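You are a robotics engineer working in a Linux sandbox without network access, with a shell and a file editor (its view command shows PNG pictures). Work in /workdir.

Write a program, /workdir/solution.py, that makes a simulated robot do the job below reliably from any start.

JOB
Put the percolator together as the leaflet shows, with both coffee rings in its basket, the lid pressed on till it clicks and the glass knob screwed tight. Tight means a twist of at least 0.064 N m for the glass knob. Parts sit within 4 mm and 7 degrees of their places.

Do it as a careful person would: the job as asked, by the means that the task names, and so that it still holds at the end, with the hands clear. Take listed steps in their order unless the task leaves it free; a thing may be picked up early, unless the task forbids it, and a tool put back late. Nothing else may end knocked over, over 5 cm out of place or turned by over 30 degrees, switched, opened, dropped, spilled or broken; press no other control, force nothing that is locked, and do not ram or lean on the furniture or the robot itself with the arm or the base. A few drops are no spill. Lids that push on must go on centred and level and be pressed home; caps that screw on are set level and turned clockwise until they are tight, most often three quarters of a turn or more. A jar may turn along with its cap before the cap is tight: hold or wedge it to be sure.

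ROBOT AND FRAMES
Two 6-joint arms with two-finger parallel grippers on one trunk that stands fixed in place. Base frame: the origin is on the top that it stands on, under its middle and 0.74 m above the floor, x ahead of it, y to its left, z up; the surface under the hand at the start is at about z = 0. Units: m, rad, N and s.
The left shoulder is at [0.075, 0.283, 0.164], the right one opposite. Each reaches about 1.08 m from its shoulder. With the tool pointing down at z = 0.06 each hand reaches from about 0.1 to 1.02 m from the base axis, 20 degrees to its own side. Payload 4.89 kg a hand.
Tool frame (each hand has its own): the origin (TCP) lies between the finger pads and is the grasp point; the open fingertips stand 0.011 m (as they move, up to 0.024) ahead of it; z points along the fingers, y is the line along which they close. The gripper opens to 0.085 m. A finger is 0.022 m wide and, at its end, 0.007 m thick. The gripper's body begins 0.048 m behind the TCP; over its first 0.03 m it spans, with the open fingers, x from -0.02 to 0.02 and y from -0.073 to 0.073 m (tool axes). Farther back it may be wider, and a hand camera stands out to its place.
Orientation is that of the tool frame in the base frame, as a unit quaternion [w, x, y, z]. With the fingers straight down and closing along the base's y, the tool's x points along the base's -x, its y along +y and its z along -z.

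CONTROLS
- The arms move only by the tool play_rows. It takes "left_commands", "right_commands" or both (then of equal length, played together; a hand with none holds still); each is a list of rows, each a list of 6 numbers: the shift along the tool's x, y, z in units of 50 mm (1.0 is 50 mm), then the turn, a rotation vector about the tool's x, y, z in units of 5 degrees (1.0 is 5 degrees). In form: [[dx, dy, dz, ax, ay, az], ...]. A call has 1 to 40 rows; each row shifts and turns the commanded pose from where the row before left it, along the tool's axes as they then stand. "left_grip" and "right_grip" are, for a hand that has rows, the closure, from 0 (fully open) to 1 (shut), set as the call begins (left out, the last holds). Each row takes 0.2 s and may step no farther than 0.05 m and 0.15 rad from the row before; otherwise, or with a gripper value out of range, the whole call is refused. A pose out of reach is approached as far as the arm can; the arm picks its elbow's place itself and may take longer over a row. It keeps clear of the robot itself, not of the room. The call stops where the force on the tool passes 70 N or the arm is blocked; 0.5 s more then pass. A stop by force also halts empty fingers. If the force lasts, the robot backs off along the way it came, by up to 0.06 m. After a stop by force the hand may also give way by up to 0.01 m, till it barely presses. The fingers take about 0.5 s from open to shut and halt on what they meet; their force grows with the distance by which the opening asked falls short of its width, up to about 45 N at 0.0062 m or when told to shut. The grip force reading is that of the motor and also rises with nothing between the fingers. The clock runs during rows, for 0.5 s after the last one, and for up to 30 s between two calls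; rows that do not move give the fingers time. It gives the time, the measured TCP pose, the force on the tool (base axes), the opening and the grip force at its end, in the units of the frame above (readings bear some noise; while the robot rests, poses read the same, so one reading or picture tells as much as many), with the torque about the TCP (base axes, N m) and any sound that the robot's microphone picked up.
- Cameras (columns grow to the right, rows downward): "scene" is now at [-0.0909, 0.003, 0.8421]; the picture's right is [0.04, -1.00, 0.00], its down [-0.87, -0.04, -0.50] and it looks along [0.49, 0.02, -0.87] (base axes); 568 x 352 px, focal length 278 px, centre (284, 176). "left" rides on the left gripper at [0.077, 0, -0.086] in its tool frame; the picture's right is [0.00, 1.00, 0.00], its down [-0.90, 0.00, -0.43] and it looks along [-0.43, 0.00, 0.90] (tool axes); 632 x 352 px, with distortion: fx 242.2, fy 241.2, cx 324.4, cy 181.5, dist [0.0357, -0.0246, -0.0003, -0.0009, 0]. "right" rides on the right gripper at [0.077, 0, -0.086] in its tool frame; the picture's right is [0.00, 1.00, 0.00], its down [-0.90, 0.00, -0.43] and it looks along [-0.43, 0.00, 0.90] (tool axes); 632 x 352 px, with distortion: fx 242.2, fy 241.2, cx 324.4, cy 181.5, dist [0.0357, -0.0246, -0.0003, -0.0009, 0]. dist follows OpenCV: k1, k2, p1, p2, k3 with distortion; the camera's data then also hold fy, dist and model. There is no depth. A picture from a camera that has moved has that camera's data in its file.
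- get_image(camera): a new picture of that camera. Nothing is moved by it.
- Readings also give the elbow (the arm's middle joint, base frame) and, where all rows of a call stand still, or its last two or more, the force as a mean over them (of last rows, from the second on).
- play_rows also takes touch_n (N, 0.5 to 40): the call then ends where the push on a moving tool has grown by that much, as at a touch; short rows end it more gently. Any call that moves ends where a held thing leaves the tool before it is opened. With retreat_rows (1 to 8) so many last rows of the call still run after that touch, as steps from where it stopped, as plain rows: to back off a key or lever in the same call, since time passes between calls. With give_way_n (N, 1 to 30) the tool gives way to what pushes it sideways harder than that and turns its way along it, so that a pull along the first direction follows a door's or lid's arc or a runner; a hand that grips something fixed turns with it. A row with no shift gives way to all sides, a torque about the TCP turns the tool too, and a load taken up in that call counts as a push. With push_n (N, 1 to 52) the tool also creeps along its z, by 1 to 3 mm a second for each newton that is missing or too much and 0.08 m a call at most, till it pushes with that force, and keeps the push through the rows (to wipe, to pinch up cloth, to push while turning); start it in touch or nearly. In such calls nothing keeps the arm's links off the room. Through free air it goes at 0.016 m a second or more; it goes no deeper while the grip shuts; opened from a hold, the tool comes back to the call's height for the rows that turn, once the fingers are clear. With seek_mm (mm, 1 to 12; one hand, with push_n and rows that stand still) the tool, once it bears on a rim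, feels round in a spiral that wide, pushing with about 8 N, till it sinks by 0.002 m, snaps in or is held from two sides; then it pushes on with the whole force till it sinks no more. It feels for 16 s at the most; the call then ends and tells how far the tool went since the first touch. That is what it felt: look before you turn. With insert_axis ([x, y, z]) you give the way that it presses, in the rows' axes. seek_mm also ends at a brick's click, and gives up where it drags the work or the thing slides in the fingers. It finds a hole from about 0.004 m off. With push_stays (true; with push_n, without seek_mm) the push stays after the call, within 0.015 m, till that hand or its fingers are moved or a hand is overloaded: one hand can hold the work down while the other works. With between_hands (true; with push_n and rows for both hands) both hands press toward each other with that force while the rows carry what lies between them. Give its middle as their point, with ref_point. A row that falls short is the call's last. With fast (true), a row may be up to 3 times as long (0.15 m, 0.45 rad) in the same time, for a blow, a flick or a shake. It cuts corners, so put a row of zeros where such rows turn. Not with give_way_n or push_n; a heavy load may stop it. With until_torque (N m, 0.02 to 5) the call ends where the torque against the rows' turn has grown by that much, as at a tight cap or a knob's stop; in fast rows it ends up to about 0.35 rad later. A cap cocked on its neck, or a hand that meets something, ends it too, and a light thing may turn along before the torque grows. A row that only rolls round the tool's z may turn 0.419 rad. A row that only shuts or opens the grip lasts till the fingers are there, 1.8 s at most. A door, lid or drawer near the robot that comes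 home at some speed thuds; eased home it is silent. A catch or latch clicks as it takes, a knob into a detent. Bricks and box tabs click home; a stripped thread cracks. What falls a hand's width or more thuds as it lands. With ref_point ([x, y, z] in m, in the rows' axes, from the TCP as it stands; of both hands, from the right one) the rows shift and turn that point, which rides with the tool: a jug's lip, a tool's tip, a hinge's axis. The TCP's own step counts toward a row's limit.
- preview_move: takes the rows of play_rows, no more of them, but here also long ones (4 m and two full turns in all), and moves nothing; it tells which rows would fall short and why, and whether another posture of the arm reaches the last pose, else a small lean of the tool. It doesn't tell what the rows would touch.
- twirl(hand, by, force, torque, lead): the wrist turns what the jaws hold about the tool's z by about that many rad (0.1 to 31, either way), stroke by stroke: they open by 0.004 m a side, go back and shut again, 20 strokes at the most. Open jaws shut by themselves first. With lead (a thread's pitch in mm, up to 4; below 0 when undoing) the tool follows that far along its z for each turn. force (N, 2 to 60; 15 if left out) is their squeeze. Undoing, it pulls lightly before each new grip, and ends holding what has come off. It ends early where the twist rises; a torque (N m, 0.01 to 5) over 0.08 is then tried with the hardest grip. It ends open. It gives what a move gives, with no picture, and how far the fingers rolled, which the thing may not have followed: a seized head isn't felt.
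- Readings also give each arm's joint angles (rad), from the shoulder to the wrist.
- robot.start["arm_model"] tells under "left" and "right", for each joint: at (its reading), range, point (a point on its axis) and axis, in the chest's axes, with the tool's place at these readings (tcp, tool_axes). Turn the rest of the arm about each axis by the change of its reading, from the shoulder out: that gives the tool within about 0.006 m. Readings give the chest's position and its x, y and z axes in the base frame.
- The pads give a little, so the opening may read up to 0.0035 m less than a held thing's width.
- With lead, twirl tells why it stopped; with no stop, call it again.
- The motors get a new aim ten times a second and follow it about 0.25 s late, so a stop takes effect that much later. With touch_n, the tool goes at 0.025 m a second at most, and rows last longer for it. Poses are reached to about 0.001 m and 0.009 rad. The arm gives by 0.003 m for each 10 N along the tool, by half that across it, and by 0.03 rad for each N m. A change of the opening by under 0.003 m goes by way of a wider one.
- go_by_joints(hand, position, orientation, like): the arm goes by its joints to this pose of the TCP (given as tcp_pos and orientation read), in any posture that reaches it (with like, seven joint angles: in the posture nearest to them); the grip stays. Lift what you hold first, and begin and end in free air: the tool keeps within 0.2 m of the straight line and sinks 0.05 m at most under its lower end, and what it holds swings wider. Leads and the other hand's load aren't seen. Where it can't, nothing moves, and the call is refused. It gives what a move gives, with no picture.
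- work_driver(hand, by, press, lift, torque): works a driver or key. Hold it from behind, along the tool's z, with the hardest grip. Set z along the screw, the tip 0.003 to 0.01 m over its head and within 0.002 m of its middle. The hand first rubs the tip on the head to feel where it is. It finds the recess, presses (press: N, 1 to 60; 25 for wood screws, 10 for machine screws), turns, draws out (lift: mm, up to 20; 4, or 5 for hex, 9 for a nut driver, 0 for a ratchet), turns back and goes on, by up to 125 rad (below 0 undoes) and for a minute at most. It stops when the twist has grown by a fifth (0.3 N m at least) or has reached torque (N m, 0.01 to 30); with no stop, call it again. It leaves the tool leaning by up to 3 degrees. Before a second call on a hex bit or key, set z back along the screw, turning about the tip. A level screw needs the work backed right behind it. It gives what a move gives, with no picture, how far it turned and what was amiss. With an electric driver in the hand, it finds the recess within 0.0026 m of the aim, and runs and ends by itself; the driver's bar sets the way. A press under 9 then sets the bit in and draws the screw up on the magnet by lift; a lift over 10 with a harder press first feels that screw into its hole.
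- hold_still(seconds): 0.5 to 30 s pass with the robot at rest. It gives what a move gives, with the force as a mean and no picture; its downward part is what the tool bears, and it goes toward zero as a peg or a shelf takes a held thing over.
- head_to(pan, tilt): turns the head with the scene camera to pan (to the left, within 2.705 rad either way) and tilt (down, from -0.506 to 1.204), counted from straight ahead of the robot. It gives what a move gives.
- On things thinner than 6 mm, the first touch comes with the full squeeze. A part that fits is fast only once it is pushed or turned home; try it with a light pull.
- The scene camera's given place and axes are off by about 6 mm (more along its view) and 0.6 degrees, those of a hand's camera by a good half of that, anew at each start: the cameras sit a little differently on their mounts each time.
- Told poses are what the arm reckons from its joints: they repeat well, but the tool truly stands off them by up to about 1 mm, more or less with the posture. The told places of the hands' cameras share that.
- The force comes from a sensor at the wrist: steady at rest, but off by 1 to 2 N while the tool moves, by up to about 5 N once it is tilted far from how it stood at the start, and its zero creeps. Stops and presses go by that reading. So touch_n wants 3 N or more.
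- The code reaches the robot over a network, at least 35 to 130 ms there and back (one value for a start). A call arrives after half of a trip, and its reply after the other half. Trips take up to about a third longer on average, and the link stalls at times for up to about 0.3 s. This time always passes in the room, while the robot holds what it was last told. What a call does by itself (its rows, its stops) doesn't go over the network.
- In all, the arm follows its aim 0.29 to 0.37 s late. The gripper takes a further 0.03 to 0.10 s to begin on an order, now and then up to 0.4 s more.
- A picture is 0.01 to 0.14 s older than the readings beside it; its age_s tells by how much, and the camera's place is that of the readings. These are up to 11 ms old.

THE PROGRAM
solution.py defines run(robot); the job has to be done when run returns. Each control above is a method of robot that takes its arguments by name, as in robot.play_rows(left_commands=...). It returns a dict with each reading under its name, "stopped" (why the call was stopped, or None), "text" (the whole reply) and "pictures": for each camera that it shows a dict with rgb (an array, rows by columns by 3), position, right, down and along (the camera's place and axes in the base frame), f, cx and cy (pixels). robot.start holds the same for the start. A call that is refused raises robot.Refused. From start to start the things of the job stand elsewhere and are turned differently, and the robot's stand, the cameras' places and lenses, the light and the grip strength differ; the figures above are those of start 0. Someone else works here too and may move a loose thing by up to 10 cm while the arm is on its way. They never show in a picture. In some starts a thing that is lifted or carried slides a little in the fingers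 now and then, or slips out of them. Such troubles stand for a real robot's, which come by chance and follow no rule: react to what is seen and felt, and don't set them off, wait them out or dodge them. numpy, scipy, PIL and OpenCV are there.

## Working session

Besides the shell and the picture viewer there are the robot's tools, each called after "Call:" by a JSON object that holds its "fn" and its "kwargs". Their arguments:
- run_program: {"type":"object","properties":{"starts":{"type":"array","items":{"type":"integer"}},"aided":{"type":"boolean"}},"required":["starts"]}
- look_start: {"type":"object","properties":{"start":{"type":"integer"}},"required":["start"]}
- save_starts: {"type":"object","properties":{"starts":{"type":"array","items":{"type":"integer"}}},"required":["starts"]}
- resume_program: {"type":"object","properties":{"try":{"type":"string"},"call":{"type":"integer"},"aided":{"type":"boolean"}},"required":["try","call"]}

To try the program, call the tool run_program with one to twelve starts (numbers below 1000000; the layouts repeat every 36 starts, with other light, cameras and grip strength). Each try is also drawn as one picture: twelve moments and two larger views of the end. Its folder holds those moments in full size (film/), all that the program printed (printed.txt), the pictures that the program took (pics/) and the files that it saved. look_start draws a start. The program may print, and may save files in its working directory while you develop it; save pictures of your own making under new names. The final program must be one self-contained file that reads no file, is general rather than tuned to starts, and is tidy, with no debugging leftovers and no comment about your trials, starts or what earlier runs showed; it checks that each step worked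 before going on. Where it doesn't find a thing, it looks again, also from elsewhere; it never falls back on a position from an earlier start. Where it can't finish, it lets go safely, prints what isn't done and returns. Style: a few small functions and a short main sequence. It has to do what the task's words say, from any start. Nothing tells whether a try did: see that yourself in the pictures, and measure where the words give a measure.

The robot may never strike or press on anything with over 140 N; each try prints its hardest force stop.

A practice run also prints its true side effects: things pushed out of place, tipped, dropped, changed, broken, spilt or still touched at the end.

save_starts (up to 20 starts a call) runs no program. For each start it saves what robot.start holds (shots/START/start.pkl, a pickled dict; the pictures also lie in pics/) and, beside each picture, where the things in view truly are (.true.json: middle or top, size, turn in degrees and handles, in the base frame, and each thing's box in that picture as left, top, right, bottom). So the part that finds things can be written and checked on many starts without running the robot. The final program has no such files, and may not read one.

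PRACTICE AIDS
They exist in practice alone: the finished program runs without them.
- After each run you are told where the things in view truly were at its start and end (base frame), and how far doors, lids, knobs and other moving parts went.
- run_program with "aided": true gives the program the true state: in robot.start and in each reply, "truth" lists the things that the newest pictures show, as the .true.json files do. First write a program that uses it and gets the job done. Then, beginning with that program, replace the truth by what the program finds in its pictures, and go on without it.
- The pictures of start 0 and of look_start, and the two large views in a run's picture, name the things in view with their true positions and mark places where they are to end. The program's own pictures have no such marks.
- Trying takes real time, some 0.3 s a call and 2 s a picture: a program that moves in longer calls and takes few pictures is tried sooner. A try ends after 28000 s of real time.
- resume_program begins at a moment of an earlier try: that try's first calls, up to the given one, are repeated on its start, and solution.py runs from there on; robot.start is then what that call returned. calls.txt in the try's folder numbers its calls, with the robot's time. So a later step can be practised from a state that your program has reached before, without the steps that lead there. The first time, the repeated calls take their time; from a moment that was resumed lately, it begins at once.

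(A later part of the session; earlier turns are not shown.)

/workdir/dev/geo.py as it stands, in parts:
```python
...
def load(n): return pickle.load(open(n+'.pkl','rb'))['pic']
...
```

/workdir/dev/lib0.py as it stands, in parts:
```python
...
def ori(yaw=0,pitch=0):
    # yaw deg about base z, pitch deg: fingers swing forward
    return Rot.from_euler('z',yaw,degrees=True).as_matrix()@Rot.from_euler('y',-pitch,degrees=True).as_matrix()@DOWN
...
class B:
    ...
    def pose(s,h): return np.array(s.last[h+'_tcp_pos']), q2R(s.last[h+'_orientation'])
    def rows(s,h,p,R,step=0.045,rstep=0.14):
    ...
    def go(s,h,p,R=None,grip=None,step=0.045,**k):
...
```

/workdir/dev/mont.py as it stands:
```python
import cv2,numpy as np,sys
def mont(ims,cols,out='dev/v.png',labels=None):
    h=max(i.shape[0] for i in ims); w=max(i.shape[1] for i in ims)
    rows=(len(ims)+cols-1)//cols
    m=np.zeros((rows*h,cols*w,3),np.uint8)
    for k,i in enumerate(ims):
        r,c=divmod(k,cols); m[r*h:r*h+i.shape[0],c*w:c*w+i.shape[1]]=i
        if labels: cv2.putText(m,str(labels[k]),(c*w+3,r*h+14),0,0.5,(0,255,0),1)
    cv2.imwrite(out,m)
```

View /workdir/dev/v.png

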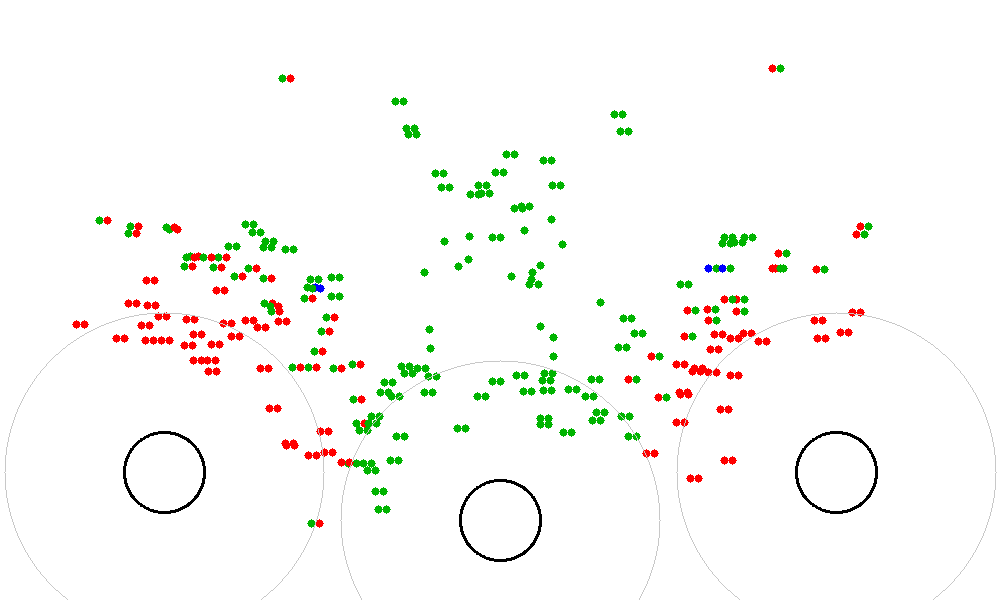

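```bash
cd /workdir
python3 - <<'E'
import pickle,numpy as np,glob,json,re,collections
o=pickle.load(open(glob.glob('runs/*/reach.pkl')[-1],'rb'))
c=collections.Counter(re.sub(r'.*it does','',t)[:90] for h,s,n,x,y,dy,t in o if 'it does' in t and dy==0 and 'body' in t)
print(c.most_common(4))
for s in range(36):
    d=pickle.load(open(f'shots/{s}/start.pkl','rb'))
    for t in json.load(open(f'shots/{s}/pics/000_scene.true.json'))['things']:
        if t['name']=='pump stem':
            v=np.array(t['centre'][:2])-[0.06,0.42]
            if np.hypot(*v)<0.28: print(s,t['centre'],round(np.hypot(*v),3),round(np.degrees(np.arctan2(v[1],v[0]))),'heading',round(-np.degrees(d['left_joint angles'][0])),t['tilt'])
E
cat > dev/e5.py <<'E'
def run(robot):
    b=B(robot)
    base=np.array([0.06,0.42]); h='left'
    b.go('right',[0.42,-0.70,0.4],ori()); b.go(h,[0.45,0.35,0.3],ori())
    def prev(poses):
        p,R=b.pose(h); rows=[]
        for q,Q in poses:
            rows.append([float(v) for v in (*(R.T@(q-p)/0.05),*(np.degrees(Rot.from_matrix(R.T@Q).as_rotvec())/5))]); p,R=q,Q
        return robot.preview_move(**{h+'_commands':rows})['text']
    a=-25
    e=np.array([np.cos(np.radians(a)),np.sin(np.radians(a)),0])
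    for r in (0.11,0.135,0.16,0.19,0.22):
        for da in (-40,-20,0,20,40):
            s=''
            for lean in (10,20,30,40,50):
                R=ori(a+da,-lean); p=np.array([*base,0.03])+r*e
                t=prev([(p-0.12*R[:,2]+0.1*e,R),(p-0.08*R[:,2],R),(p,R)])
                s+=' ok ' if t.startswith('every') else ' '+t.split('(row ')[1][0]+('b' if 'body' in t else 'j')+' '
            print(r,da,s)
E
cat dev/lib0.py dev/e5.py > solution.py
```

```text
[(' with the tool turned by [-0.175, 0.192, 0.0] rad about the base axes)', 3), (' with the tool turned by [-0.035, 0.262, 0.0] rad about the base axes)', 2), (' with the tool turned by [0.122, 0.227, 0.0] rad about the base axes)', 2), (' with the tool turned by [-0.262, 0.035, 0.0] rad about the base axes)', 2)]
0 [0.236, 0.218, 0.084] 0.268 -49 heading 6 0
3 [0.121, 0.159, 0.084] 0.268 -77 heading -17 0
6 [0.191, 0.235, 0.084] 0.227 -55 heading -24 0
7 [0.071, 0.185, 0.084] 0.235 -87 heading -27 0
9 [0.013, 0.147, 0.084] 0.277 -100 heading 75 0
13 [0.151, 0.178, 0.084] 0.259 -69 heading -26 0
14 [0.191, 0.254, 0.084] 0.211 -52 heading -22 0
15 [0.062, 0.161, 0.084] 0.259 -90 heading -16 0
21 [0.211, 0.227, 0.084] 0.245 -52 heading -28 0
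22 [0.194, 0.18, 0.084] 0.275 -61 heading -6 0
23 [-0.004, 0.231, 0.085] 0.2 -109 heading -1 1
25 [0.036, 0.151, 0.084] 0.27 -95 heading -10 0
27 [0.189, 0.203, 0.084] 0.252 -59 heading -24 0
```

Call:
{"fn": "run_program", "kwargs": {"starts": [0]}}

```text
start 0: the program ran to its end; ended at 20 s after 127 calls; force stops 0; side effects: none; picture: runs/008_start0/film.png
truly, at the start (base frame, m): percolator pot middle [0.324, 0.0, 0.08], turned 176.0 degrees; pump stem middle [0.236, 0.218, 0.084], turned -51.0 degrees; coffee basket middle [0.526, 0.391, 0.027], turned 126.0 degrees; coffee filter ring middle [0.379, 0.289, 0.011], turned -6.0 degrees; coffee filter ring middle [0.363, 0.408, 0.011], turned 131.0 degrees; spreader plate middle [0.233, -0.173, 0.011], turned 100.0 degrees; percolator lid middle [0.353, -0.285, 0.019], turned -84.0 degrees; glass knob middle [0.486, -0.155, 0.016], turned -150.0 degrees; percolator leaflet middle [0.65, 0.0, 0.133], turned -84.0 degrees
truly, at the end (base frame, m): percolator pot middle [0.324, 0.0, 0.08], turned 176.0 degrees; pump stem middle [0.236, 0.218, 0.084], turned -51.0 degrees; coffee basket middle [0.526, 0.391, 0.027], turned 126.0 degrees; coffee filter ring middle [0.379, 0.289, 0.011], turned -6.0 degrees; coffee filter ring middle [0.363, 0.408, 0.011], turned 131.0 degrees; spreader plate middle [0.233, -0.173, 0.011], turned 100.0 degrees; percolator lid middle [0.353, -0.285, 0.019], turned -84.0 degrees; glass knob middle [0.486, -0.155, 0.016], turned -150.0 degrees; fudge box middle [0.32, -0.865, 0.01], turned -4.0 degrees
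go right [ 0.42 -0.7   0.4 ] err [-0.3 -0.2 -0.2] [ 0.23 -0.11  0.  ] None [-0.1, 0.7, -0.1] 0.085 []
go left [0.45 0.35 0.3 ] err [ 0.1 -0.1 -0.3] [-0.11 -0.11  0.  ] None [0.3, 0.5, -0.1] 0.085 []
0.11 -40  2b  2b  3b  3b  3b 
0.11 -20  2b  2b  3b  3b  3b 
0.11 0  2b  2b  3b  ok  ok 
0.11 20  2b  2b  3b  3b  3b 
0.11 40  2b  2b  3b  3b  3b 
0.135 -40  2b  3b  3b  3b  3b 
0.135 -20  2b  3b  ok  ok  ok 
0.135 0  2b  3b  ok  ok  ok 
0.135 20  2b  3b  3b  ok  ok 
0.135 40  2b  2b  3b  3b  3b 
0.16 -40  2b  3b  ok  ok  ok 
0.16 -20  2b  ok  ok  ok  ok 
0.16 0  3b  ok  ok  ok  ok 
0.16 20  2b  3b  ok  ok  ok 
0.16 40  2b  3b  3b  ok  ok 
0.19 -40  3b  ok  ok  ok  ok 
0.19 -20  3b  ok  ok  ok  ok 
0.19 0  3b  ok  ok  ok  ok 
0.19 20  3b  ok  ok  ok  ok 
0.19 40  3b  3b  ok  ok  ok 
0.22 -40  ok  ok  ok  ok  ok 
0.22 -20  ok  ok  ok  ok  ok 
0.22 0  ok  ok  ok  ok  ok 
0.22 20  ok  ok  ok  ok  ok 
0.22 40  ok  ok  ok  ok  ok
```

```bash
cd /workdir
cat > dev/motion.py <<'E'
import numpy as np, cv2, pickle
from scipy.spatial.transform import Rotation

UP = np.array([0.0, 0.0, 1.0])
STILL = [0.0] * 6


def facing(yaw, lean=0.0):
    return Rotation.from_euler('yz', [lean, yaw]).as_matrix() @ np.diag([-1.0, 1.0, -1.0])


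def turn_between(a, b):
    return Rotation.from_matrix(a.T @ b).as_rotvec()


def at(xy, z):
    return np.array([xy[0], xy[1], z])


class Arm:
    def __init__(self, robot, side):
        self.robot, self.side, self.reading = robot, side, robot.start
        self.sign = 1 if side == 'left' else -1
        self.base = np.array(robot.start['arm_model'][side]['point'][0][:2])
        self.aim = self.pose()

    def read(self, name):
        return self.reading[f'{self.side}_{name}']

    def pose(self):
        return np.array(self.read('tcp_pos')), Rotation.from_quat(np.roll(self.read('orientation'), -1)).as_matrix()

    def yaw(self):
        j = self.read('joint angles')
        guess = self.sign * (j[6] - j[0])
        y = self.aim[1][:, 1]
        return guess + (np.arctan2(-y[0], y[1]) - guess + np.pi) % (2 * np.pi) - np.pi

    def rows(self, poses, step):
        rows, (p, R) = [], self.aim
        for q, Q in poses:
            turn = turn_between(R, Q)
            n = int(max(np.linalg.norm(q - p) / step, np.linalg.norm(turn) / 0.14)) + 1
            for i in range(n):
                axes = R @ Rotation.from_rotvec(turn * i / n).as_matrix()
                rows.append([*(axes.T @ (q - p) / n / 0.05), *(np.degrees(turn / n) / 5)])
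            p, R = q, Q
        return np.array(rows).tolist()

    def play(self, rows, **options):
        self.reading = self.robot.play_rows(**{f'{self.side}_commands': rows}, **options)
        return self.reading['stopped']

    def follow(self, poses, step=0.04, **options):
        rows = self.rows(poses, step) + [STILL]
        for i in range(0, len(rows), 40):
            stopped = self.play(rows[i:i + 40], **options)
            if stopped:
                break
        ok = not stopped and np.linalg.norm(self.pose()[0] - poses[-1][0]) < 0.004
        self.aim = poses[-1] if ok else self.pose()
        return ok

    def move(self, p, R=None, **options):
        return self.follow([(np.array(p, float), self.aim[1] if R is None else R)], **options)

    def settle(self, p, R, tol=0.0003):
        self.move(p, R)
        for i in range(6):
            q, Q = self.pose()
            e = p - q
            if np.hypot(*e[:2]) < tol and abs(e[2]) < 0.001:
                break
            self.move(self.aim[0] + e * 0.8, R)
        print('   settle', i, (e * 1000).round(1), np.degrees(turn_between(R, Q)).round(2))

    def grip(self, width):
        self.play([STILL] * 2, **{f'{self.side}_grip': float(np.clip(1 - width / 0.085, 0, 1))})
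        return self.read('opening')

    def route(self, p, yaw, height, lean=0.0):
        p0, R0 = self.aim
        yaw0 = self.yaw()
        a, b = p0[:2] - self.base, p[:2] - self.base
        ends = [np.array([np.arctan2(d[1], d[0]), max(np.hypot(*d), 0.25), y]) for d, y in ((a, yaw0), (b, yaw))]
        poses = [(at(p0, max(p0[2], height)), R0)]
        for t in np.linspace(0, 1, 7)[1:]:
            angle, r, y = ends[0] + t * (ends[1] - ends[0])
            z = max(p0[2], height) + t * (max(p[2], height) - max(p0[2], height))
            poses.append((at(self.base + r * np.array([np.cos(angle), np.sin(angle)]), z), facing(y, lean * t)))
        return poses + [(p, facing(yaw, lean))]

    def travel(self, p, yaw, height=0.3, lean=0.0, **options):
        return self.follow(self.route(np.array(p, float), yaw, height, lean), **options)


def shot(arm, name, cam=None):
    cam = cam or arm.side
    r = arm.robot.get_image(camera=cam)
    pic = r['pictures'][cam]
    pickle.dump(dict(pic=pic, truth=r.get('truth'), state={k: v for k, v in arm.reading.items() if k != 'pictures'}), open(name + '.pkl', 'wb'))
    return r.get('truth')


def show(arm, tag, names=()):
    r = arm.reading
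    s = (r['stopped'] or '')[:60]
    extra = [l for l in r['text'].split('\n') if not l.startswith(('left', 'right', 'chest', 'head', 't:', 'stopped', 'truth'))]
    print(tag, r['t'], (arm.pose()[0] * 1000).round(1), arm.read('ft_force'), arm.read('opening'), arm.read('grasp_force'), s, extra or '')
    for t in r.get('truth') or []:
        if any(n in t['name'] for n in names): print('      ', t['name'], t['centre'], t['foot_top_z'], t['tilt'], t['yaw'])
E
cat > dev/a1.py <<'E'
def run(robot):
    L, R = Arm(robot, 'left'), Arm(robot, 'right')
    pot = np.array([0.3382, -0.001])
    R.travel([0.42, -0.5, 0.35], 0)
    def pick(a, name, xy, z, w, carry, yaw=0):
        a.grip(w)
        a.travel(at(xy, z + 0.1), yaw, 0.3); shot(a, name + '_above')
        a.settle(at(xy, z + 0.03), facing(yaw)); a.move(at(xy, z), step=0.015)
        a.grip(0); show(a, name + ' gripped')
        a.move(at(xy, z + 0.04), step=0.015); shot(a, name + '_held'); a.grip(0); show(a, 'lifted', [name[:4]])
        a.travel(at(pot + [0.077, 0], carry), 0, carry); shot(a, name + '_nadir')
        a.settle(at(pot, carry), facing(0)); shot(a, name + '_over'); a.play([STILL]); show(a, 'over', [name[:4], 'stem'])
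    def place(a, name, z0, z1, w):
        a.settle(at(pot, z0), facing(0)); shot(a, name + '_near')
        a.move(at(pot, z1), step=0.004, touch_n=4); show(a, 'down', [])
        shot(a, name + '_in')
        a.grip(w); show(a, 'open', [name[:4], 'stem'])
        a.move(at(pot, 0.23), step=0.02); shot(a, name + '_after')
        a.move(at(pot + [0.077, 0], 0.23)); shot(a, name + '_afternadir'); a.play([STILL]); show(a, 'after', [name[:4], 'stem', 'pot'])
    pick(L, 'stem', (0.236, 0.218), 0.160, 0.04, 0.35)
    place(L, 'stem', 0.20, 0.155, 0.02)
    pick(L, 'spring', (0.300, 0.338), 0.033, 0.035, 0.26)
    place(L, 'spring', 0.212, 0.145, 0.022)
    pick(L, 'basket', (0.526, 0.391), 0.060, 0.03, 0.27)
    place(L, 'basket', 0.24, 0.135, 0.024)
    pick(L, 'ring1', (0.379, 0.289), 0.031, 0.08, 0.26)
    place(L, 'ring1', 0.21, 0.165, 0.063)
    pick(L, 'ring2', (0.363, 0.408), 0.031, 0.08, 0.26)
    place(L, 'ring2', 0.21, 0.165, 0.063)
    L.travel([0.42, 0.5, 0.35], 0)
    pick(R, 'spreader', (0.233, -0.173), 0.034, 0.04, 0.26)
    place(R, 'spreader', 0.212, 0.15, 0.028)
    pick(R, 'lid', (0.353, -0.285), 0.051, 0.06, 0.27)
    R.settle(at(pot, 0.225), facing(0))
    R.move(at(pot, 0.18), step=0.004, touch_n=4); show(R, 'lid down', ['lid'])
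    for f in (10, 20, 30, 45):
        R.play([STILL] * 8, push_n=f); show(R, f'push {f}', ['lid'])
    R.aim = R.pose(); R.grip(0.055); R.move(at(pot, 0.28)); shot(R, 'lid_after'); R.play([STILL]); show(R, 'after', ['lid', 'pot', 'stem', 'bask', 'spre'])
    pick(R, 'knob', (0.486, -0.155), 0.033, 0.06, 0.28)
E
cat dev/motion.py dev/a1.py > solution.py
```

```text
(no output)
```

Call:
{"fn": "run_program", "kwargs": {"starts": [0], "aided": true}}

```text
start 0: the program ran to its end; ended at 349 s after 275 calls; force stops 0; side effects: perk knob is still touched; picture: runs/009_start0/film.png
truly, at the start (base frame, m): percolator pot middle [0.324, 0.0, 0.08], turned 176.0 degrees; pump stem middle [0.236, 0.218, 0.084], turned -51.0 degrees; coffee basket middle [0.526, 0.391, 0.027], turned 126.0 degrees; coffee filter ring middle [0.379, 0.289, 0.011], turned -6.0 degrees; coffee filter ring middle [0.363, 0.408, 0.011], turned 131.0 degrees; spreader plate middle [0.233, -0.173, 0.011], turned 100.0 degrees; percolator lid middle [0.353, -0.285, 0.019], turned -84.0 degrees; glass knob middle [0.486, -0.155, 0.016], turned -150.0 degrees; percolator leaflet middle [0.65, 0.0, 0.133], turned -84.0 degrees
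truly, at the end (base frame, m): percolator pot middle [0.324, 0.0, 0.08], turned 177.0 degrees; pump stem middle [0.339, -0.001, 0.088], turned -50.0 degrees; coffee basket middle [0.34, -0.001, 0.115], turned 127.0 degrees; coffee filter ring middle [0.339, -0.001, 0.103], turned 0.0 degrees; coffee filter ring middle [0.339, -0.001, 0.125], turned 132.0 degrees; spreader plate middle [0.339, 0.0, 0.147], turned 100.0 degrees; percolator lid middle [0.339, -0.001, 0.171], turned -83.0 degrees; glass knob middle [0.338, -0.001, 0.264], turned -150.0 degrees; percolator leaflet middle [0.65, 0.0, 0.133], turned -84.0 degrees
.001, 0.088] [0.004, 0.172] 0 -50.0
       spreader plate [0.339, 0.0, 0.147] [0.136, 0.158] 0 100.0
after 269.4 [414.9  -1.3 229.4] [-0.3, 0.1, 0.0] 0.0285 0.1  
       percolator pot [0.324, 0.001, 0.08] [0.0, 0.16] 0 176.0
       pump stem [0.339, -0.001, 0.088] [0.004, 0.172] 0 -50.0
       spreader plate [0.339, 0.0, 0.147] [0.136, 0.158] 0 100.0
   settle 5 [-0.7  0.  -0.1] [0. 0. 0.]
lid gripped 286.4 [ 351.9 -285.    51.3] [0.2, 0.5, -0.2] 0.0398 44.9  
lifted 289.1 [ 352.1 -285.    90.7] [-0.1, 0.4, -0.6] 0.0398 45.1  
       percolator lid [0.353, -0.285, 0.058] [0.039, 0.077] 0 -84.0
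   settle 1 [-0.2  0.2 -0.1] [ 0.   -0.11  0.  ]
over 297.1 [338.4  -1.2 270.1] [0.1, 0.6, -0.9] 0.0398 44.2  
       pump stem [0.339, -0.001, 0.088] [0.004, 0.172] 0 -50.0
       percolator lid [0.339, -0.001, 0.238] [0.219, 0.257] 0 -84.0
   settle 5 [ 0.1  0.5 -0.5] [ 0.   -0.11  0.  ]
lid down 307.1 [338.   -0.8 204.4] [-0.3, 0.4, 0.8] 0.0398 44.3 stopped in row 8 (right hand): the force on the tool changed 
       percolator lid [0.339, -0.001, 0.172] [0.153, 0.191] 0 -84.0
push 10 309.4 [338.2  -0.6 204.2] [-1.4, -0.3, 10.1] 0.0398 44.9  
       percolator lid [0.339, -0.001, 0.172] [0.153, 0.191] 0 -84.0
push 20 311.7 [337.9  -0.8 203.1] [-2.7, 0.9, 19.5] 0.0398 45.3  ['heard: snap']
       percolator lid [0.339, 0.0, 0.171] [0.152, 0.19] 0 -84.0
push 30 314.0 [338.7  -0.5 197.2] [-1.5, 0.0, 26.9] 0.0398 44.2  
       percolator lid [0.339, 0.0, 0.171] [0.152, 0.19] 0 -83.0
push 45 316.3 [338.8  -0.4 197. ] [-4.9, -2.6, 43.6] 0.0398 44.0  
       percolator lid [0.339, 0.0, 0.171] [0.152, 0.19] 0 -83.0
after 320.9 [338.5  -1.4 261.7] [0.3, 0.2, -0.2] 0.0558 0.1  
       percolator pot [0.324, 0.0, 0.08] [0.0, 0.16] 0 177.0
       pump stem [0.339, -0.001, 0.088] [0.004, 0.172] 0 -50.0
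       coffee basket [0.34, -0.001, 0.115] [0.088, 0.142] 0 127.0
       spreader plate [0.339, 0.0, 0.147] [0.136, 0.158] 0 100.0
       percolator lid [0.339, -0.001, 0.171] [0.152, 0.19] 0 -83.0
   settle 5 [ 0.  -0.5 -0.2] [-0.23  0.34 -0.34]
knob gripped 336.5 [ 486.1 -154.7   32.4] [0.1, 0.5, 0.6] 0.032 45.1  
lifted 339.2 [ 485.9 -154.3   72.1] [0.0, 1.1, -0.3] 0.032 44.5  
       glass knob [0.486, -0.154, 0.056] [0.04, 0.073] 1 -150.0
   settle 3 [ 0.1  0.2 -0.2] [ 0.    0.23 -0.23]
over 348.5 [338.1  -1.1 280.2] [0.1, 0.7, -0.5] 0.032 44.4  
       pump stem [0.339, -0.001, 0.088] [0.004, 0.172] 0 -50.0
       glass knob [0.338, -0.001, 0.264] [0.248, 0.281] 1 -150.0
```

```bash
cd /workdir; grep -v settle runs/009_start0/printed.txt | head -75 | cut -c1-170
```

```text
stem gripped 13.4 [236.2 217.8 159.7] [0.2, 0.2, 0.4] 0.0066 43.7  
lifted 16.1 [236.1 217.8 199.6] [0.5, 0.1, -0.8] 0.0066 43.5  
       pump stem [0.236, 0.218, 0.124] [0.04, 0.208] 0 -51.0
over 29.5 [338.6  -0.6 350.3] [-0.3, 0.5, -0.6] 0.0066 43.6  
       pump stem [0.339, 0.0, 0.275] [0.191, 0.359] 0 -51.0
down 34.2 [338.7  -1.5 163.3] [0.6, 0.1, 0.6] 0.0066 44.4 stopped in row 11 (left hand): the force on the tool changed 
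open 35.6 [338.7  -1.5 163.2] [0.6, 0.2, -0.1] 0.0199 0.1  
       pump stem [0.339, -0.001, 0.088] [0.004, 0.172] 0 -50.0
after 39.8 [ 4.150e+02 -4.000e-01  2.304e+02] [0.1, 0.0, -0.4] 0.0199 0.0  
       percolator pot [0.324, 0.0, 0.08] [0.0, 0.16] 0 176.0
       pump stem [0.339, -0.001, 0.088] [0.004, 0.172] 0 -50.0
spring gripped 49.9 [299.4 338.2  33.3] [1.2, 0.1, 0.4] 0.0137 45.0  
lifted 52.8 [299.6 338.3  72.8] [0.9, -0.2, -0.2] 0.0137 44.6  
       basket spring [0.3, 0.338, 0.05] [0.04, 0.06] 0 -119.0
over 66.3 [338.5  -1.5 260.4] [0.5, 0.3, -0.4] 0.0137 45.1  
       pump stem [0.339, -0.001, 0.088] [0.004, 0.172] 0 -50.0
       basket spring [0.339, -0.001, 0.237] [0.227, 0.247] 0 -119.0
down 78.6 [338.2  -1.3 145.7] [0.8, -0.5, 0.6] 0.0137 45.0  
open 80.0 [338.1  -1.3 145.7] [0.6, -0.5, 0.3] 0.0222 0.1  
       pump stem [0.339, -0.001, 0.088] [0.004, 0.172] 0 -50.0
       basket spring [0.338, -0.001, 0.078] [0.068, 0.088] 0 -128.0
after 84.3 [414.8  -0.9 230.9] [0.3, -0.1, -0.3] 0.0222 0.1  
       percolator pot [0.324, 0.0, 0.08] [0.0, 0.16] 0 176.0
       pump stem [0.339, -0.001, 0.088] [0.004, 0.172] 0 -50.0
       basket spring [0.338, -0.001, 0.078] [0.068, 0.088] 0 -128.0
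basket gripped 100.6 [525.9 390.6  60.7] [1.1, 0.4, 0.1] 0.0133 44.6  
lifted 103.5 [525.6 390.5 100.3] [0.5, 0.2, -0.9] 0.0133 44.9  
       coffee basket [0.526, 0.391, 0.067] [0.04, 0.094] 0 126.0
over 111.5 [338.3  -0.8 270.1] [0.3, 0.4, -0.6] 0.0133 45.1  
       pump stem [0.339, -0.001, 0.088] [0.004, 0.172] 0 -50.0
       basket spring [0.338, -0.001, 0.078] [0.068, 0.088] 0 -128.0
       coffee basket [0.339, -0.001, 0.237] [0.21, 0.264] 0 126.0
down 125.0 [338.8  -1.4 148.4] [0.4, 0.2, 0.0] 0.0133 45.0 stopped in row 26 (left hand): the force on the tool changed 
open 126.4 [338.8  -1.4 148.4] [0.2, 0.4, -0.2] 0.0242 0.0  
       pump stem [0.339, -0.001, 0.088] [0.004, 0.172] 0 -50.0
       coffee basket [0.339, -0.001, 0.115] [0.088, 0.142] 0 127.0
after 130.7 [415.2  -1.1 230. ] [0.7, -0.3, -0.5] 0.0242 0.1  
       percolator pot [0.324, 0.0, 0.08] [0.0, 0.16] 0 176.0
       pump stem [0.339, -0.001, 0.088] [0.004, 0.172] 0 -50.0
       coffee basket [0.339, -0.001, 0.115] [0.088, 0.142] 0 127.0
ring1 gripped 142.4 [377.8 289.1  31.6] [0.4, 0.3, 0.2] 0.0585 44.9  
lifted 145.1 [378.3 289.2  71.2] [0.7, -0.1, -0.5] 0.0585 44.6  
       coffee filter ring [0.379, 0.289, 0.051] [0.04, 0.062] 0 -6.0
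       coffee filter ring [0.363, 0.408, 0.011] [0.0, 0.022] 0 131.0
over 158.6 [337.6  -1.1 259.7] [1.0, -0.1, -0.8] 0.0585 44.4  
       pump stem [0.339, -0.001, 0.088] [0.004, 0.172] 0 -50.0
       coffee filter ring [0.338, -0.001, 0.239] [0.228, 0.25] 0 -6.0
       coffee filter ring [0.363, 0.408, 0.011] [0.0, 0.022] 0 131.0
down 169.8 [337.9  -0.5 165.5] [0.5, 0.1, -0.4] 0.0585 45.0  
open 171.5 [337.9  -0.5 165.6] [0.2, 0.2, -0.1] 0.0632 0.0  
       pump stem [0.339, 0.0, 0.088] [0.004, 0.172] 0 -50.0
       coffee filter ring [0.339, 0.0, 0.103] [0.092, 0.114] 0 0.0
       coffee filter ring [0.363, 0.408, 0.011] [0.0, 0.022] 0 131.0
after 175.7 [415.3  -0.5 230.1] [0.6, -0.1, -0.8] 0.0632 0.1  
       percolator pot [0.324, 0.001, 0.08] [0.0, 0.16] 0 176.0
       pump stem [0.339, 0.0, 0.088] [0.004, 0.172] 0 -50.0
       coffee filter ring [0.339, 0.0, 0.103] [0.092, 0.114] 0 0.0
       coffee filter ring [0.363, 0.408, 0.011] [0.0, 0.022] 0 131.0
ring2 gripped 193.5 [362.3 408.6  32.4] [0.3, -0.6, 3.2] 0.0597 45.0  
lifted 196.2 [361.9 408.3  71.4] [0.7, -0.4, -0.4] 0.0597 44.8  
       coffee filter ring [0.339, 0.0, 0.103] [0.092, 0.114] 0 0.0
       coffee filter ring [0.362, 0.409, 0.05] [0.039, 0.061] 0 131.0
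over 204.5 [338.   -0.9 260.2] [0.9, -0.2, -0.3] 0.0597 45.1  
       pump stem [0.339, 0.0, 0.088] [0.004, 0.172] 0 -50.0
       coffee filter ring [0.339, 0.0, 0.103] [0.092, 0.114] 0 0.0
       coffee filter ring [0.339, -0.001, 0.239] [0.228, 0.25] 0 131.0
down 209.2 [338.5  -1.4 165.4] [0.9, 0.0, -0.3] 0.0597 45.0  
open 210.6 [338.5  -1.4 165.4] [0.5, 0.0, 0.2] 0.0636 0.1  
       pump stem [0.339, -0.001, 0.088] [0.004, 0.172] 0 -50.0
       coffee filter ring [0.339, -0.001, 0.103] [0.092, 0.114] 0 0.0
       coffee filter ring [0.339, -0.001, 0.125] [0.114, 0.136] 0 132.0
after 214.7 [415.2  -0.8 230.6] [0.2, -0.2, 0.0] 0.0636 0.0  
       percolator pot [0.324, 0.001, 0.08] [0.0, 0.16] 0 176.0
       pump stem [0.339, -0.001, 0.088] [0.004, 0.172] 0 -50.0
       coffee filter ring [0.339, -0.001, 0.103] [0.092, 0.114] 0 0.0
```

```bash
cd /workdir
grep -A4 "spreader gripped" runs/009_start0/printed.txt | head -3| cut -c1-150; grep "^down" runs/009_start0/printed.txt | tail -1 | cut -c1-150; grep settle runs/009_start0/printed.txt | head -12; tail -2 runs/009_start0/calls.txt
cat > dev/a2.py <<'E'
def run(robot):
    R = Arm(robot, 'right')
    pot = np.array([0.3385, -0.001])
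    R.settle(at(pot, 0.232), facing(0)); shot(R,'knob_near')
    R.move(at(pot, 0.20), step=0.004, touch_n=4); show(R, 'knob down', ['knob'])
    shot(R,'knob_in')
    for i in range(3):
        R.reading = robot.twirl(hand='right', by=6.0, force=25, torque=0.075, lead=2)
        show(R, 'twirl', ['knob', 'lid', 'pot']); print(R.read('wrist_torque'), R.read('joint angles'))
        print([k for k in R.reading if not k.startswith(('left_','right_'))])
    R.aim = R.pose(); R.grip(0.06); R.move(R.aim[0] + [0,0,0.08]); shot(R,'knob_after')
E
cat dev/motion.py dev/a2.py > solution.py
python3 -c "
import sys; sys.path.insert(0,'dev')
from mont import *; from geo import *
d='runs/009_start0/'
N=['stem_over','stem_after','spring_nadir','spring_near','basket_nadir','basket_over','basket_after','ring2_near','ring2_after','spreader_near','spreader_after','lid_over']
ims=[cv2.resize(load(d+n)['rgb'][10:290,184:464,::-1],None,fx=1.4,fy=1.4,interpolation=cv2.INTER_CUBIC) for n in N]
mont(ims,4,labels=N)
"
```

```text
spreader gripped 236.2 [ 232.4 -172.4   33.7] [-0.4, 0.2, 0.3] 0.0175 44.5  
lifted 238.9 [ 232.2 -172.5   73.2] [0.2, 0.5, 0.0] 0.0175 44.6  
       spreader plate [0.232, -0.172, 0.051] [0.04, 0.062] 0 100.0
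down 263.9 [338.9  -0.5 169.7] [-0.4, 0.2, 0.9] 0.0175 45.3 stopped in row 13 (right hand): the force on the tool change 
   settle 0 [-0.1  0.1  0. ] [0. 0. 0.]
   settle 5 [ 0.6  0.7 -0.3] [0. 0. 0.]
   settle 0 [-0.1  0.1  0. ] [0. 0. 0.]
   settle 0 [-0.1 -0.2  0.2] [0.11 0.   0.  ]
   settle 5 [-0.3 -0.5 -0.4] [0. 0. 0.]
   settle 5 [-0.6  0.  -0.1] [0. 0. 0.]
   settle 5 [-0.5  0.5  0.6] [0.11 0.   0.11]
   settle 1 [-0.1 -0.2 -0.1] [0.11 0.   0.  ]
   settle 5 [ 0.3 -0.2  0.1] [0.11 0.   0.  ]
   settle 1 [-0.1  0.  -0.3] [0.11 0.   0.11]
   settle 5 [-0.7  0.  -0.7] [0.11 0.   0.11]
   settle 5 [-0.6  0.3 -0.5] [0.11 0.   0.11]
274 347.6 s get_image
275 348.5 s play_rows
```

View /workdir/dev/v.png

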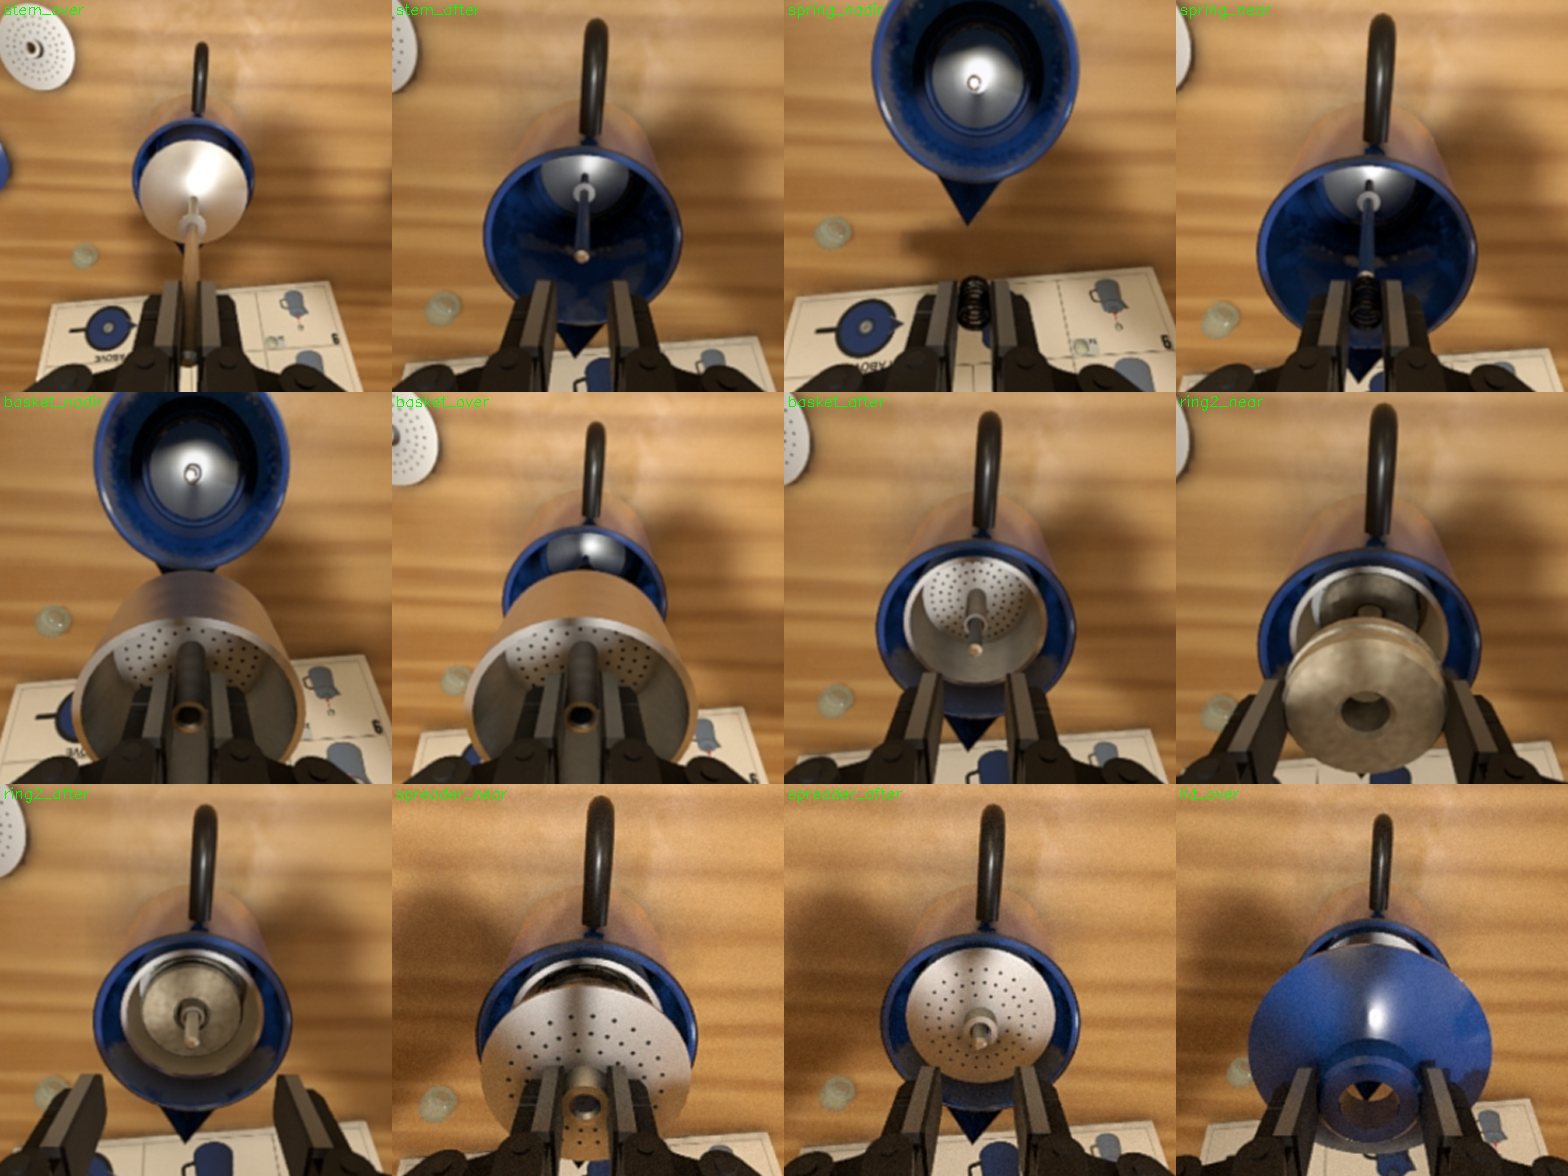

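Call:
{"fn": "resume_program", "kwargs": {"try": "runs/009_start0", "call": 275, "aided": true}}

```text
start 0: the program ran to its end; ended at 420 s after 16 calls; force stops 0; side effects: none; picture: runs/010_start0/film.png
truly, at the start (base frame, m): percolator pot middle [0.324, 0.0, 0.08], turned 176.0 degrees; pump stem middle [0.236, 0.218, 0.084], turned -51.0 degrees; coffee basket middle [0.526, 0.391, 0.027], turned 126.0 degrees; coffee filter ring middle [0.379, 0.289, 0.011], turned -6.0 degrees; coffee filter ring middle [0.363, 0.408, 0.011], turned 131.0 degrees; spreader plate middle [0.233, -0.173, 0.011], turned 100.0 degrees; percolator lid middle [0.353, -0.285, 0.019], turned -84.0 degrees; glass knob middle [0.486, -0.155, 0.016], turned -150.0 degrees; percolator leaflet middle [0.65, 0.0, 0.133], turned -84.0 degrees
truly, at the end (base frame, m): percolator pot middle [0.324, 0.001, 0.08], turned 167.0 degrees; coffee basket middle [0.34, -0.002, 0.115], turned 118.0 degrees; spreader plate middle [0.339, -0.002, 0.147], turned 90.0 degrees; percolator lid middle [0.338, -0.003, 0.171], turned -93.0 degrees; glass knob middle [0.338, -0.003, 0.2], turned 31.0 degrees; percolator leaflet middle [0.65, 0.0, 0.133], turned -84.0 degrees
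   settle 5 [-0.7  0.   0.4] [ 0.    0.23 -0.34]
knob down 358.2 [338.6  -1.  220.1] [0.3, 1.5, 0.5] 0.032 44.3 stopped in row 5 (right hand): the force on the tool changed 
       glass knob [0.339, -0.001, 0.204] [0.188, 0.22] 0 -150.0
twirl 373.5 [338.9  -1.  219. ] [0.1, 0.5, 0.4] 0.032 44.5 it has come off its thread and is still held ['fingers rolled: 1.92', 'strokes: 3']
       percolator pot [0.324, 0.0, 0.08] [0.0, 0.16] 0 176.0
       percolator lid [0.339, -0.001, 0.171] [0.152, 0.19] 0 -83.0
       glass knob [0.339, -0.001, 0.203] [0.187, 0.219] 0 99.0
[-0.12, 0.13, 0.02] [0.716, 0.035, 0.0, 1.868, 1.902, 1.574, -0.503]
['stopped', 'text', 't', 'chest position', 'chest axes', 'head pan, tilt', 'fingers rolled', 'strokes', 'truth', 'pictures']
twirl 393.3 [338.7  -2.9 216.7] [-0.2, 1.1, 0.4] 0.0472 0.1  ['fingers rolled: 6.004', 'strokes: 3']
       percolator pot [0.324, -0.001, 0.08] [0.0, 0.16] 0 175.0
       percolator lid [0.339, -0.002, 0.171] [0.152, 0.19] 0 -84.0
       glass knob [0.339, -0.003, 0.2] [0.184, 0.216] 0 115.0
[-0.15, -0.02, 0.02] [0.71, 0.033, 0.0, 1.876, 1.906, 1.567, 2.349]
['stopped', 'text', 't', 'chest position', 'chest axes', 'head pan, tilt', 'fingers rolled', 'strokes', 'truth', 'pictures']
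twirl 416.8 [339.   -2.5 216.4] [0.2, 0.8, 0.0] 0.0472 0.2 the twist at the wrist rose to the torque asked for ['fingers rolled: 1.082', 'strokes: 3']
       percolator pot [0.324, 0.001, 0.08] [0.0, 0.16] 0 167.0
       percolator lid [0.338, -0.003, 0.171] [0.152, 0.19] 0 -93.0
       glass knob [0.338, -0.003, 0.2] [0.183, 0.216] 0 31.0
[-0.11, 0.01, 0.01] [0.71, 0.035, 0.0, 1.874, 1.906, 1.571, 0.646]
['stopped', 'text', 't', 'chest position', 'chest axes', 'head pan, tilt', 'fingers rolled', 'strokes', 'truth', 'pictures']
```

```bash
cd /workdir; cat > dev/a3.py <<'E'
def run(robot):
    R = Arm(robot, 'right')
    pot = np.array([0.3385, -0.001])
    R.travel(at(pot, 0.25), 3.6, 0.25)
    R.settle(at(pot, 0.232), facing(3.6))
    R.move(at(pot, 0.20), step=0.004, touch_n=4)
    def log(tag):
        T={t['name'].split()[-1]:t for t in R.reading['truth']}
        ex=[l for l in R.reading['text'].split('\n') if 'heard' in l]
        print(tag,R.pose()[0][2].round(4),R.read('ft_force'),R.read('wrist_torque')[2],'knob',T['knob']['yaw'],T['knob']['foot_top_z'][0],'lid',T['lid']['yaw'],'pot',T['pot']['yaw'],(R.reading['stopped'] or '')[:30],ex or '')
    log('touch')
    def turn(a,n=1,**k):
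        R.play([[0,0,0.003*a/6.283/0.05,0,0,np.degrees(a)/5]]*n+[STILL]*2,**k)
    for i in range(7):
        turn(0.4,2); log(round(0.8*(i+1),1))
    R.aim=R.pose(); R.grip(0.045); R.travel(R.aim[0],3.6,0.2); R.grip(0); log('regrip')
    for i in range(3):
        turn(0.4,2); log(round(5.6+0.8*(i+1),1))
    for i in range(14):
        turn(0.12); log(round(8+0.12*(i+1),2))
    for i in range(10):
        R.play([[0,0,0,0,0,np.degrees(0.1)/5]]+[STILL]*3,push_n=20); log('push')
E
cat dev/motion.py dev/a3.py > solution.py
```

```text
(no output)
```

Call:
{"fn": "resume_program", "kwargs": {"try": "runs/009_start0", "call": 275, "aided": true}}

```text
start 0: the program ran to its end; ended at 420 s after 41 calls; force stops 0; side effects: perk lid is still touched; perk knob is still touched; picture: runs/011_start0/film.png
truly, at the start (base frame, m): percolator pot middle [0.324, 0.0, 0.08], turned 176.0 degrees; pump stem middle [0.236, 0.218, 0.084], turned -51.0 degrees; coffee basket middle [0.526, 0.391, 0.027], turned 126.0 degrees; coffee filter ring middle [0.379, 0.289, 0.011], turned -6.0 degrees; coffee filter ring middle [0.363, 0.408, 0.011], turned 131.0 degrees; spreader plate middle [0.233, -0.173, 0.011], turned 100.0 degrees; percolator lid middle [0.353, -0.285, 0.019], turned -84.0 degrees; glass knob middle [0.486, -0.155, 0.016], turned -150.0 degrees; percolator leaflet middle [0.65, 0.0, 0.133], turned -84.0 degrees
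truly, at the end (base frame, m): percolator pot middle [0.326, 0.006, 0.08], turned 156.0 degrees; spreader plate middle [0.34, 0.0, 0.147], turned 79.0 degrees; percolator lid middle [0.34, 0.0, 0.171], turned -149.0 degrees; glass knob middle [0.34, 0.0, 0.199], turned 170.0 degrees; percolator leaflet middle [0.65, 0.0, 0.133], turned -84.0 degrees
1, -0.3] 0.02 knob -36.0 0.187 lid -83.0 pot 177.0  
2.4 0.219 [-0.2, 1.3, -0.2] -0.01 knob -82.0 0.187 lid -83.0 pot 177.0  
3.2 0.2201 [-0.8, 0.1, 2.9] 0.0 knob -128.0 0.187 lid -83.0 pot 176.0  ['heard: pop']
4.0 0.2192 [-0.5, 0.5, 3.2] 0.02 knob -174.0 0.187 lid -84.0 pot 176.0  
4.8 0.2187 [0.4, 0.6, 3.1] 0.02 knob 141.0 0.186 lid -84.0 pot 176.0  
5.6 0.2185 [0.2, 0.7, 3.3] 0.03 knob 95.0 0.186 lid -84.0 pot 176.0  
regrip 0.2177 [0.1, 0.8, 0.3] 0.01 knob 95.0 0.186 lid -84.0 pot 176.0  
6.4 0.2174 [-0.1, 0.8, 0.5] 0.01 knob 49.0 0.186 lid -90.0 pot 176.0  
7.2 0.217 [0.1, 0.7, 2.6] 0.01 knob 3.0 0.185 lid -92.0 pot 176.0  
8.0 0.2166 [0.4, 0.3, 3.0] 0.02 knob -43.0 0.185 lid -93.0 pot 176.0  
8.12 0.2165 [0.7, 0.6, 3.4] 0.01 knob -50.0 0.185 lid -93.0 pot 176.0  
8.24 0.2165 [0.5, 0.6, 3.1] 0.02 knob -57.0 0.185 lid -93.0 pot 176.0  
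8.36 0.2164 [0.0, 0.8, 3.6] 0.02 knob -64.0 0.185 lid -93.0 pot 176.0  
8.48 0.2164 [0.7, 0.7, 3.0] 0.02 knob -70.0 0.185 lid -94.0 pot 176.0  
8.6 0.2163 [0.2, 0.6, 3.2] 0.03 knob -77.0 0.185 lid -94.0 pot 176.0  
8.72 0.2162 [-0.2, 0.2, 3.1] 0.02 knob -84.0 0.185 lid -94.0 pot 176.0  
8.84 0.2162 [0.5, 0.4, 2.9] 0.02 knob -91.0 0.185 lid -94.0 pot 176.0  
8.96 0.2161 [1.0, 0.4, 2.8] 0.01 knob -98.0 0.185 lid -94.0 pot 176.0  
9.08 0.2161 [0.6, 0.6, 3.0] 0.01 knob -105.0 0.185 lid -95.0 pot 176.0  
9.2 0.2161 [1.0, 0.4, 2.9] 0.01 knob -112.0 0.185 lid -95.0 pot 176.0  
9.32 0.2161 [0.0, 0.8, 2.9] 0.02 knob -119.0 0.184 lid -98.0 pot 176.0  
9.44 0.2161 [-0.1, 0.5, 2.7] 0.0 knob -125.0 0.184 lid -105.0 pot 176.0  
9.56 0.2161 [0.4, 0.3, 3.1] 0.03 knob -132.0 0.184 lid -112.0 pot 176.0  
9.68 0.2161 [0.4, 0.4, 3.0] 0.02 knob -139.0 0.184 lid -118.0 pot 176.0  
push 0.2146 [-3.0, -2.5, 20.6] 0.06 knob -145.0 0.183 lid -119.0 pot 176.0  
push 0.2145 [-2.4, -2.6, 20.0] 0.12 knob -150.0 0.183 lid -119.0 pot 176.0  
push 0.2145 [-2.2, -2.6, 20.2] 0.13 knob -156.0 0.183 lid -119.0 pot 176.0  
push 0.2144 [-1.6, -1.4, 19.7] 0.32 knob -161.0 0.183 lid -119.0 pot 176.0  
push 0.2139 [-2.5, 0.8, 19.3] 0.36 knob -163.0 0.183 lid -121.0 pot 175.0  
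push 0.2137 [0.3, -2.3, 21.5] 0.15 knob -168.0 0.183 lid -127.0 pot 172.0  ['heard: snap']
push 0.2138 [0.5, 2.1, 19.0] 0.14 knob -173.0 0.183 lid -132.0 pot 168.0  
push 0.2138 [0.6, -1.6, 19.7] 0.17 knob -179.0 0.183 lid -138.0 pot 164.0  
push 0.2136 [-2.6, 0.5, 21.3] 0.13 knob 175.0 0.183 lid -143.0 pot 160.0  
push 0.2136 [0.5, 1.3, 21.1] 0.14 knob 170.0 0.183 lid -149.0 pot 156.0
```

```bash
cd /workdir; head -14 runs/011_start0/printed.txt
```

```text
   settle 0 [ 0.2  0.2 -0.2] [-0.11 -0.03 -0.09]
touch 0.22 [0.3, -0.1, 1.0] 0.03 knob 56.0 0.188 lid -83.0 pot 177.0 stopped in row 5 (right hand): 
0.8 0.2196 [-0.3, -0.3, 1.1] 0.01 knob 10.0 0.187 lid -83.0 pot 177.0  
1.6 0.2192 [-0.2, 0.1, -0.3] 0.02 knob -36.0 0.187 lid -83.0 pot 177.0  
2.4 0.219 [-0.2, 1.3, -0.2] -0.01 knob -82.0 0.187 lid -83.0 pot 177.0  
3.2 0.2201 [-0.8, 0.1, 2.9] 0.0 knob -128.0 0.187 lid -83.0 pot 176.0  ['heard: pop']
4.0 0.2192 [-0.5, 0.5, 3.2] 0.02 knob -174.0 0.187 lid -84.0 pot 176.0  
4.8 0.2187 [0.4, 0.6, 3.1] 0.02 knob 141.0 0.186 lid -84.0 pot 176.0  
5.6 0.2185 [0.2, 0.7, 3.3] 0.03 knob 95.0 0.186 lid -84.0 pot 176.0  
regrip 0.2177 [0.1, 0.8, 0.3] 0.01 knob 95.0 0.186 lid -84.0 pot 176.0  
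6.4 0.2174 [-0.1, 0.8, 0.5] 0.01 knob 49.0 0.186 lid -90.0 pot 176.0  
7.2 0.217 [0.1, 0.7, 2.6] 0.01 knob 3.0 0.185 lid -92.0 pot 176.0  
8.0 0.2166 [0.4, 0.3, 3.0] 0.02 knob -43.0 0.185 lid -93.0 pot 176.0  
8.12 0.2165 [0.7, 0.6, 3.4] 0.01 knob -50.0 0.185 lid -93.0 pot 176.0  
```

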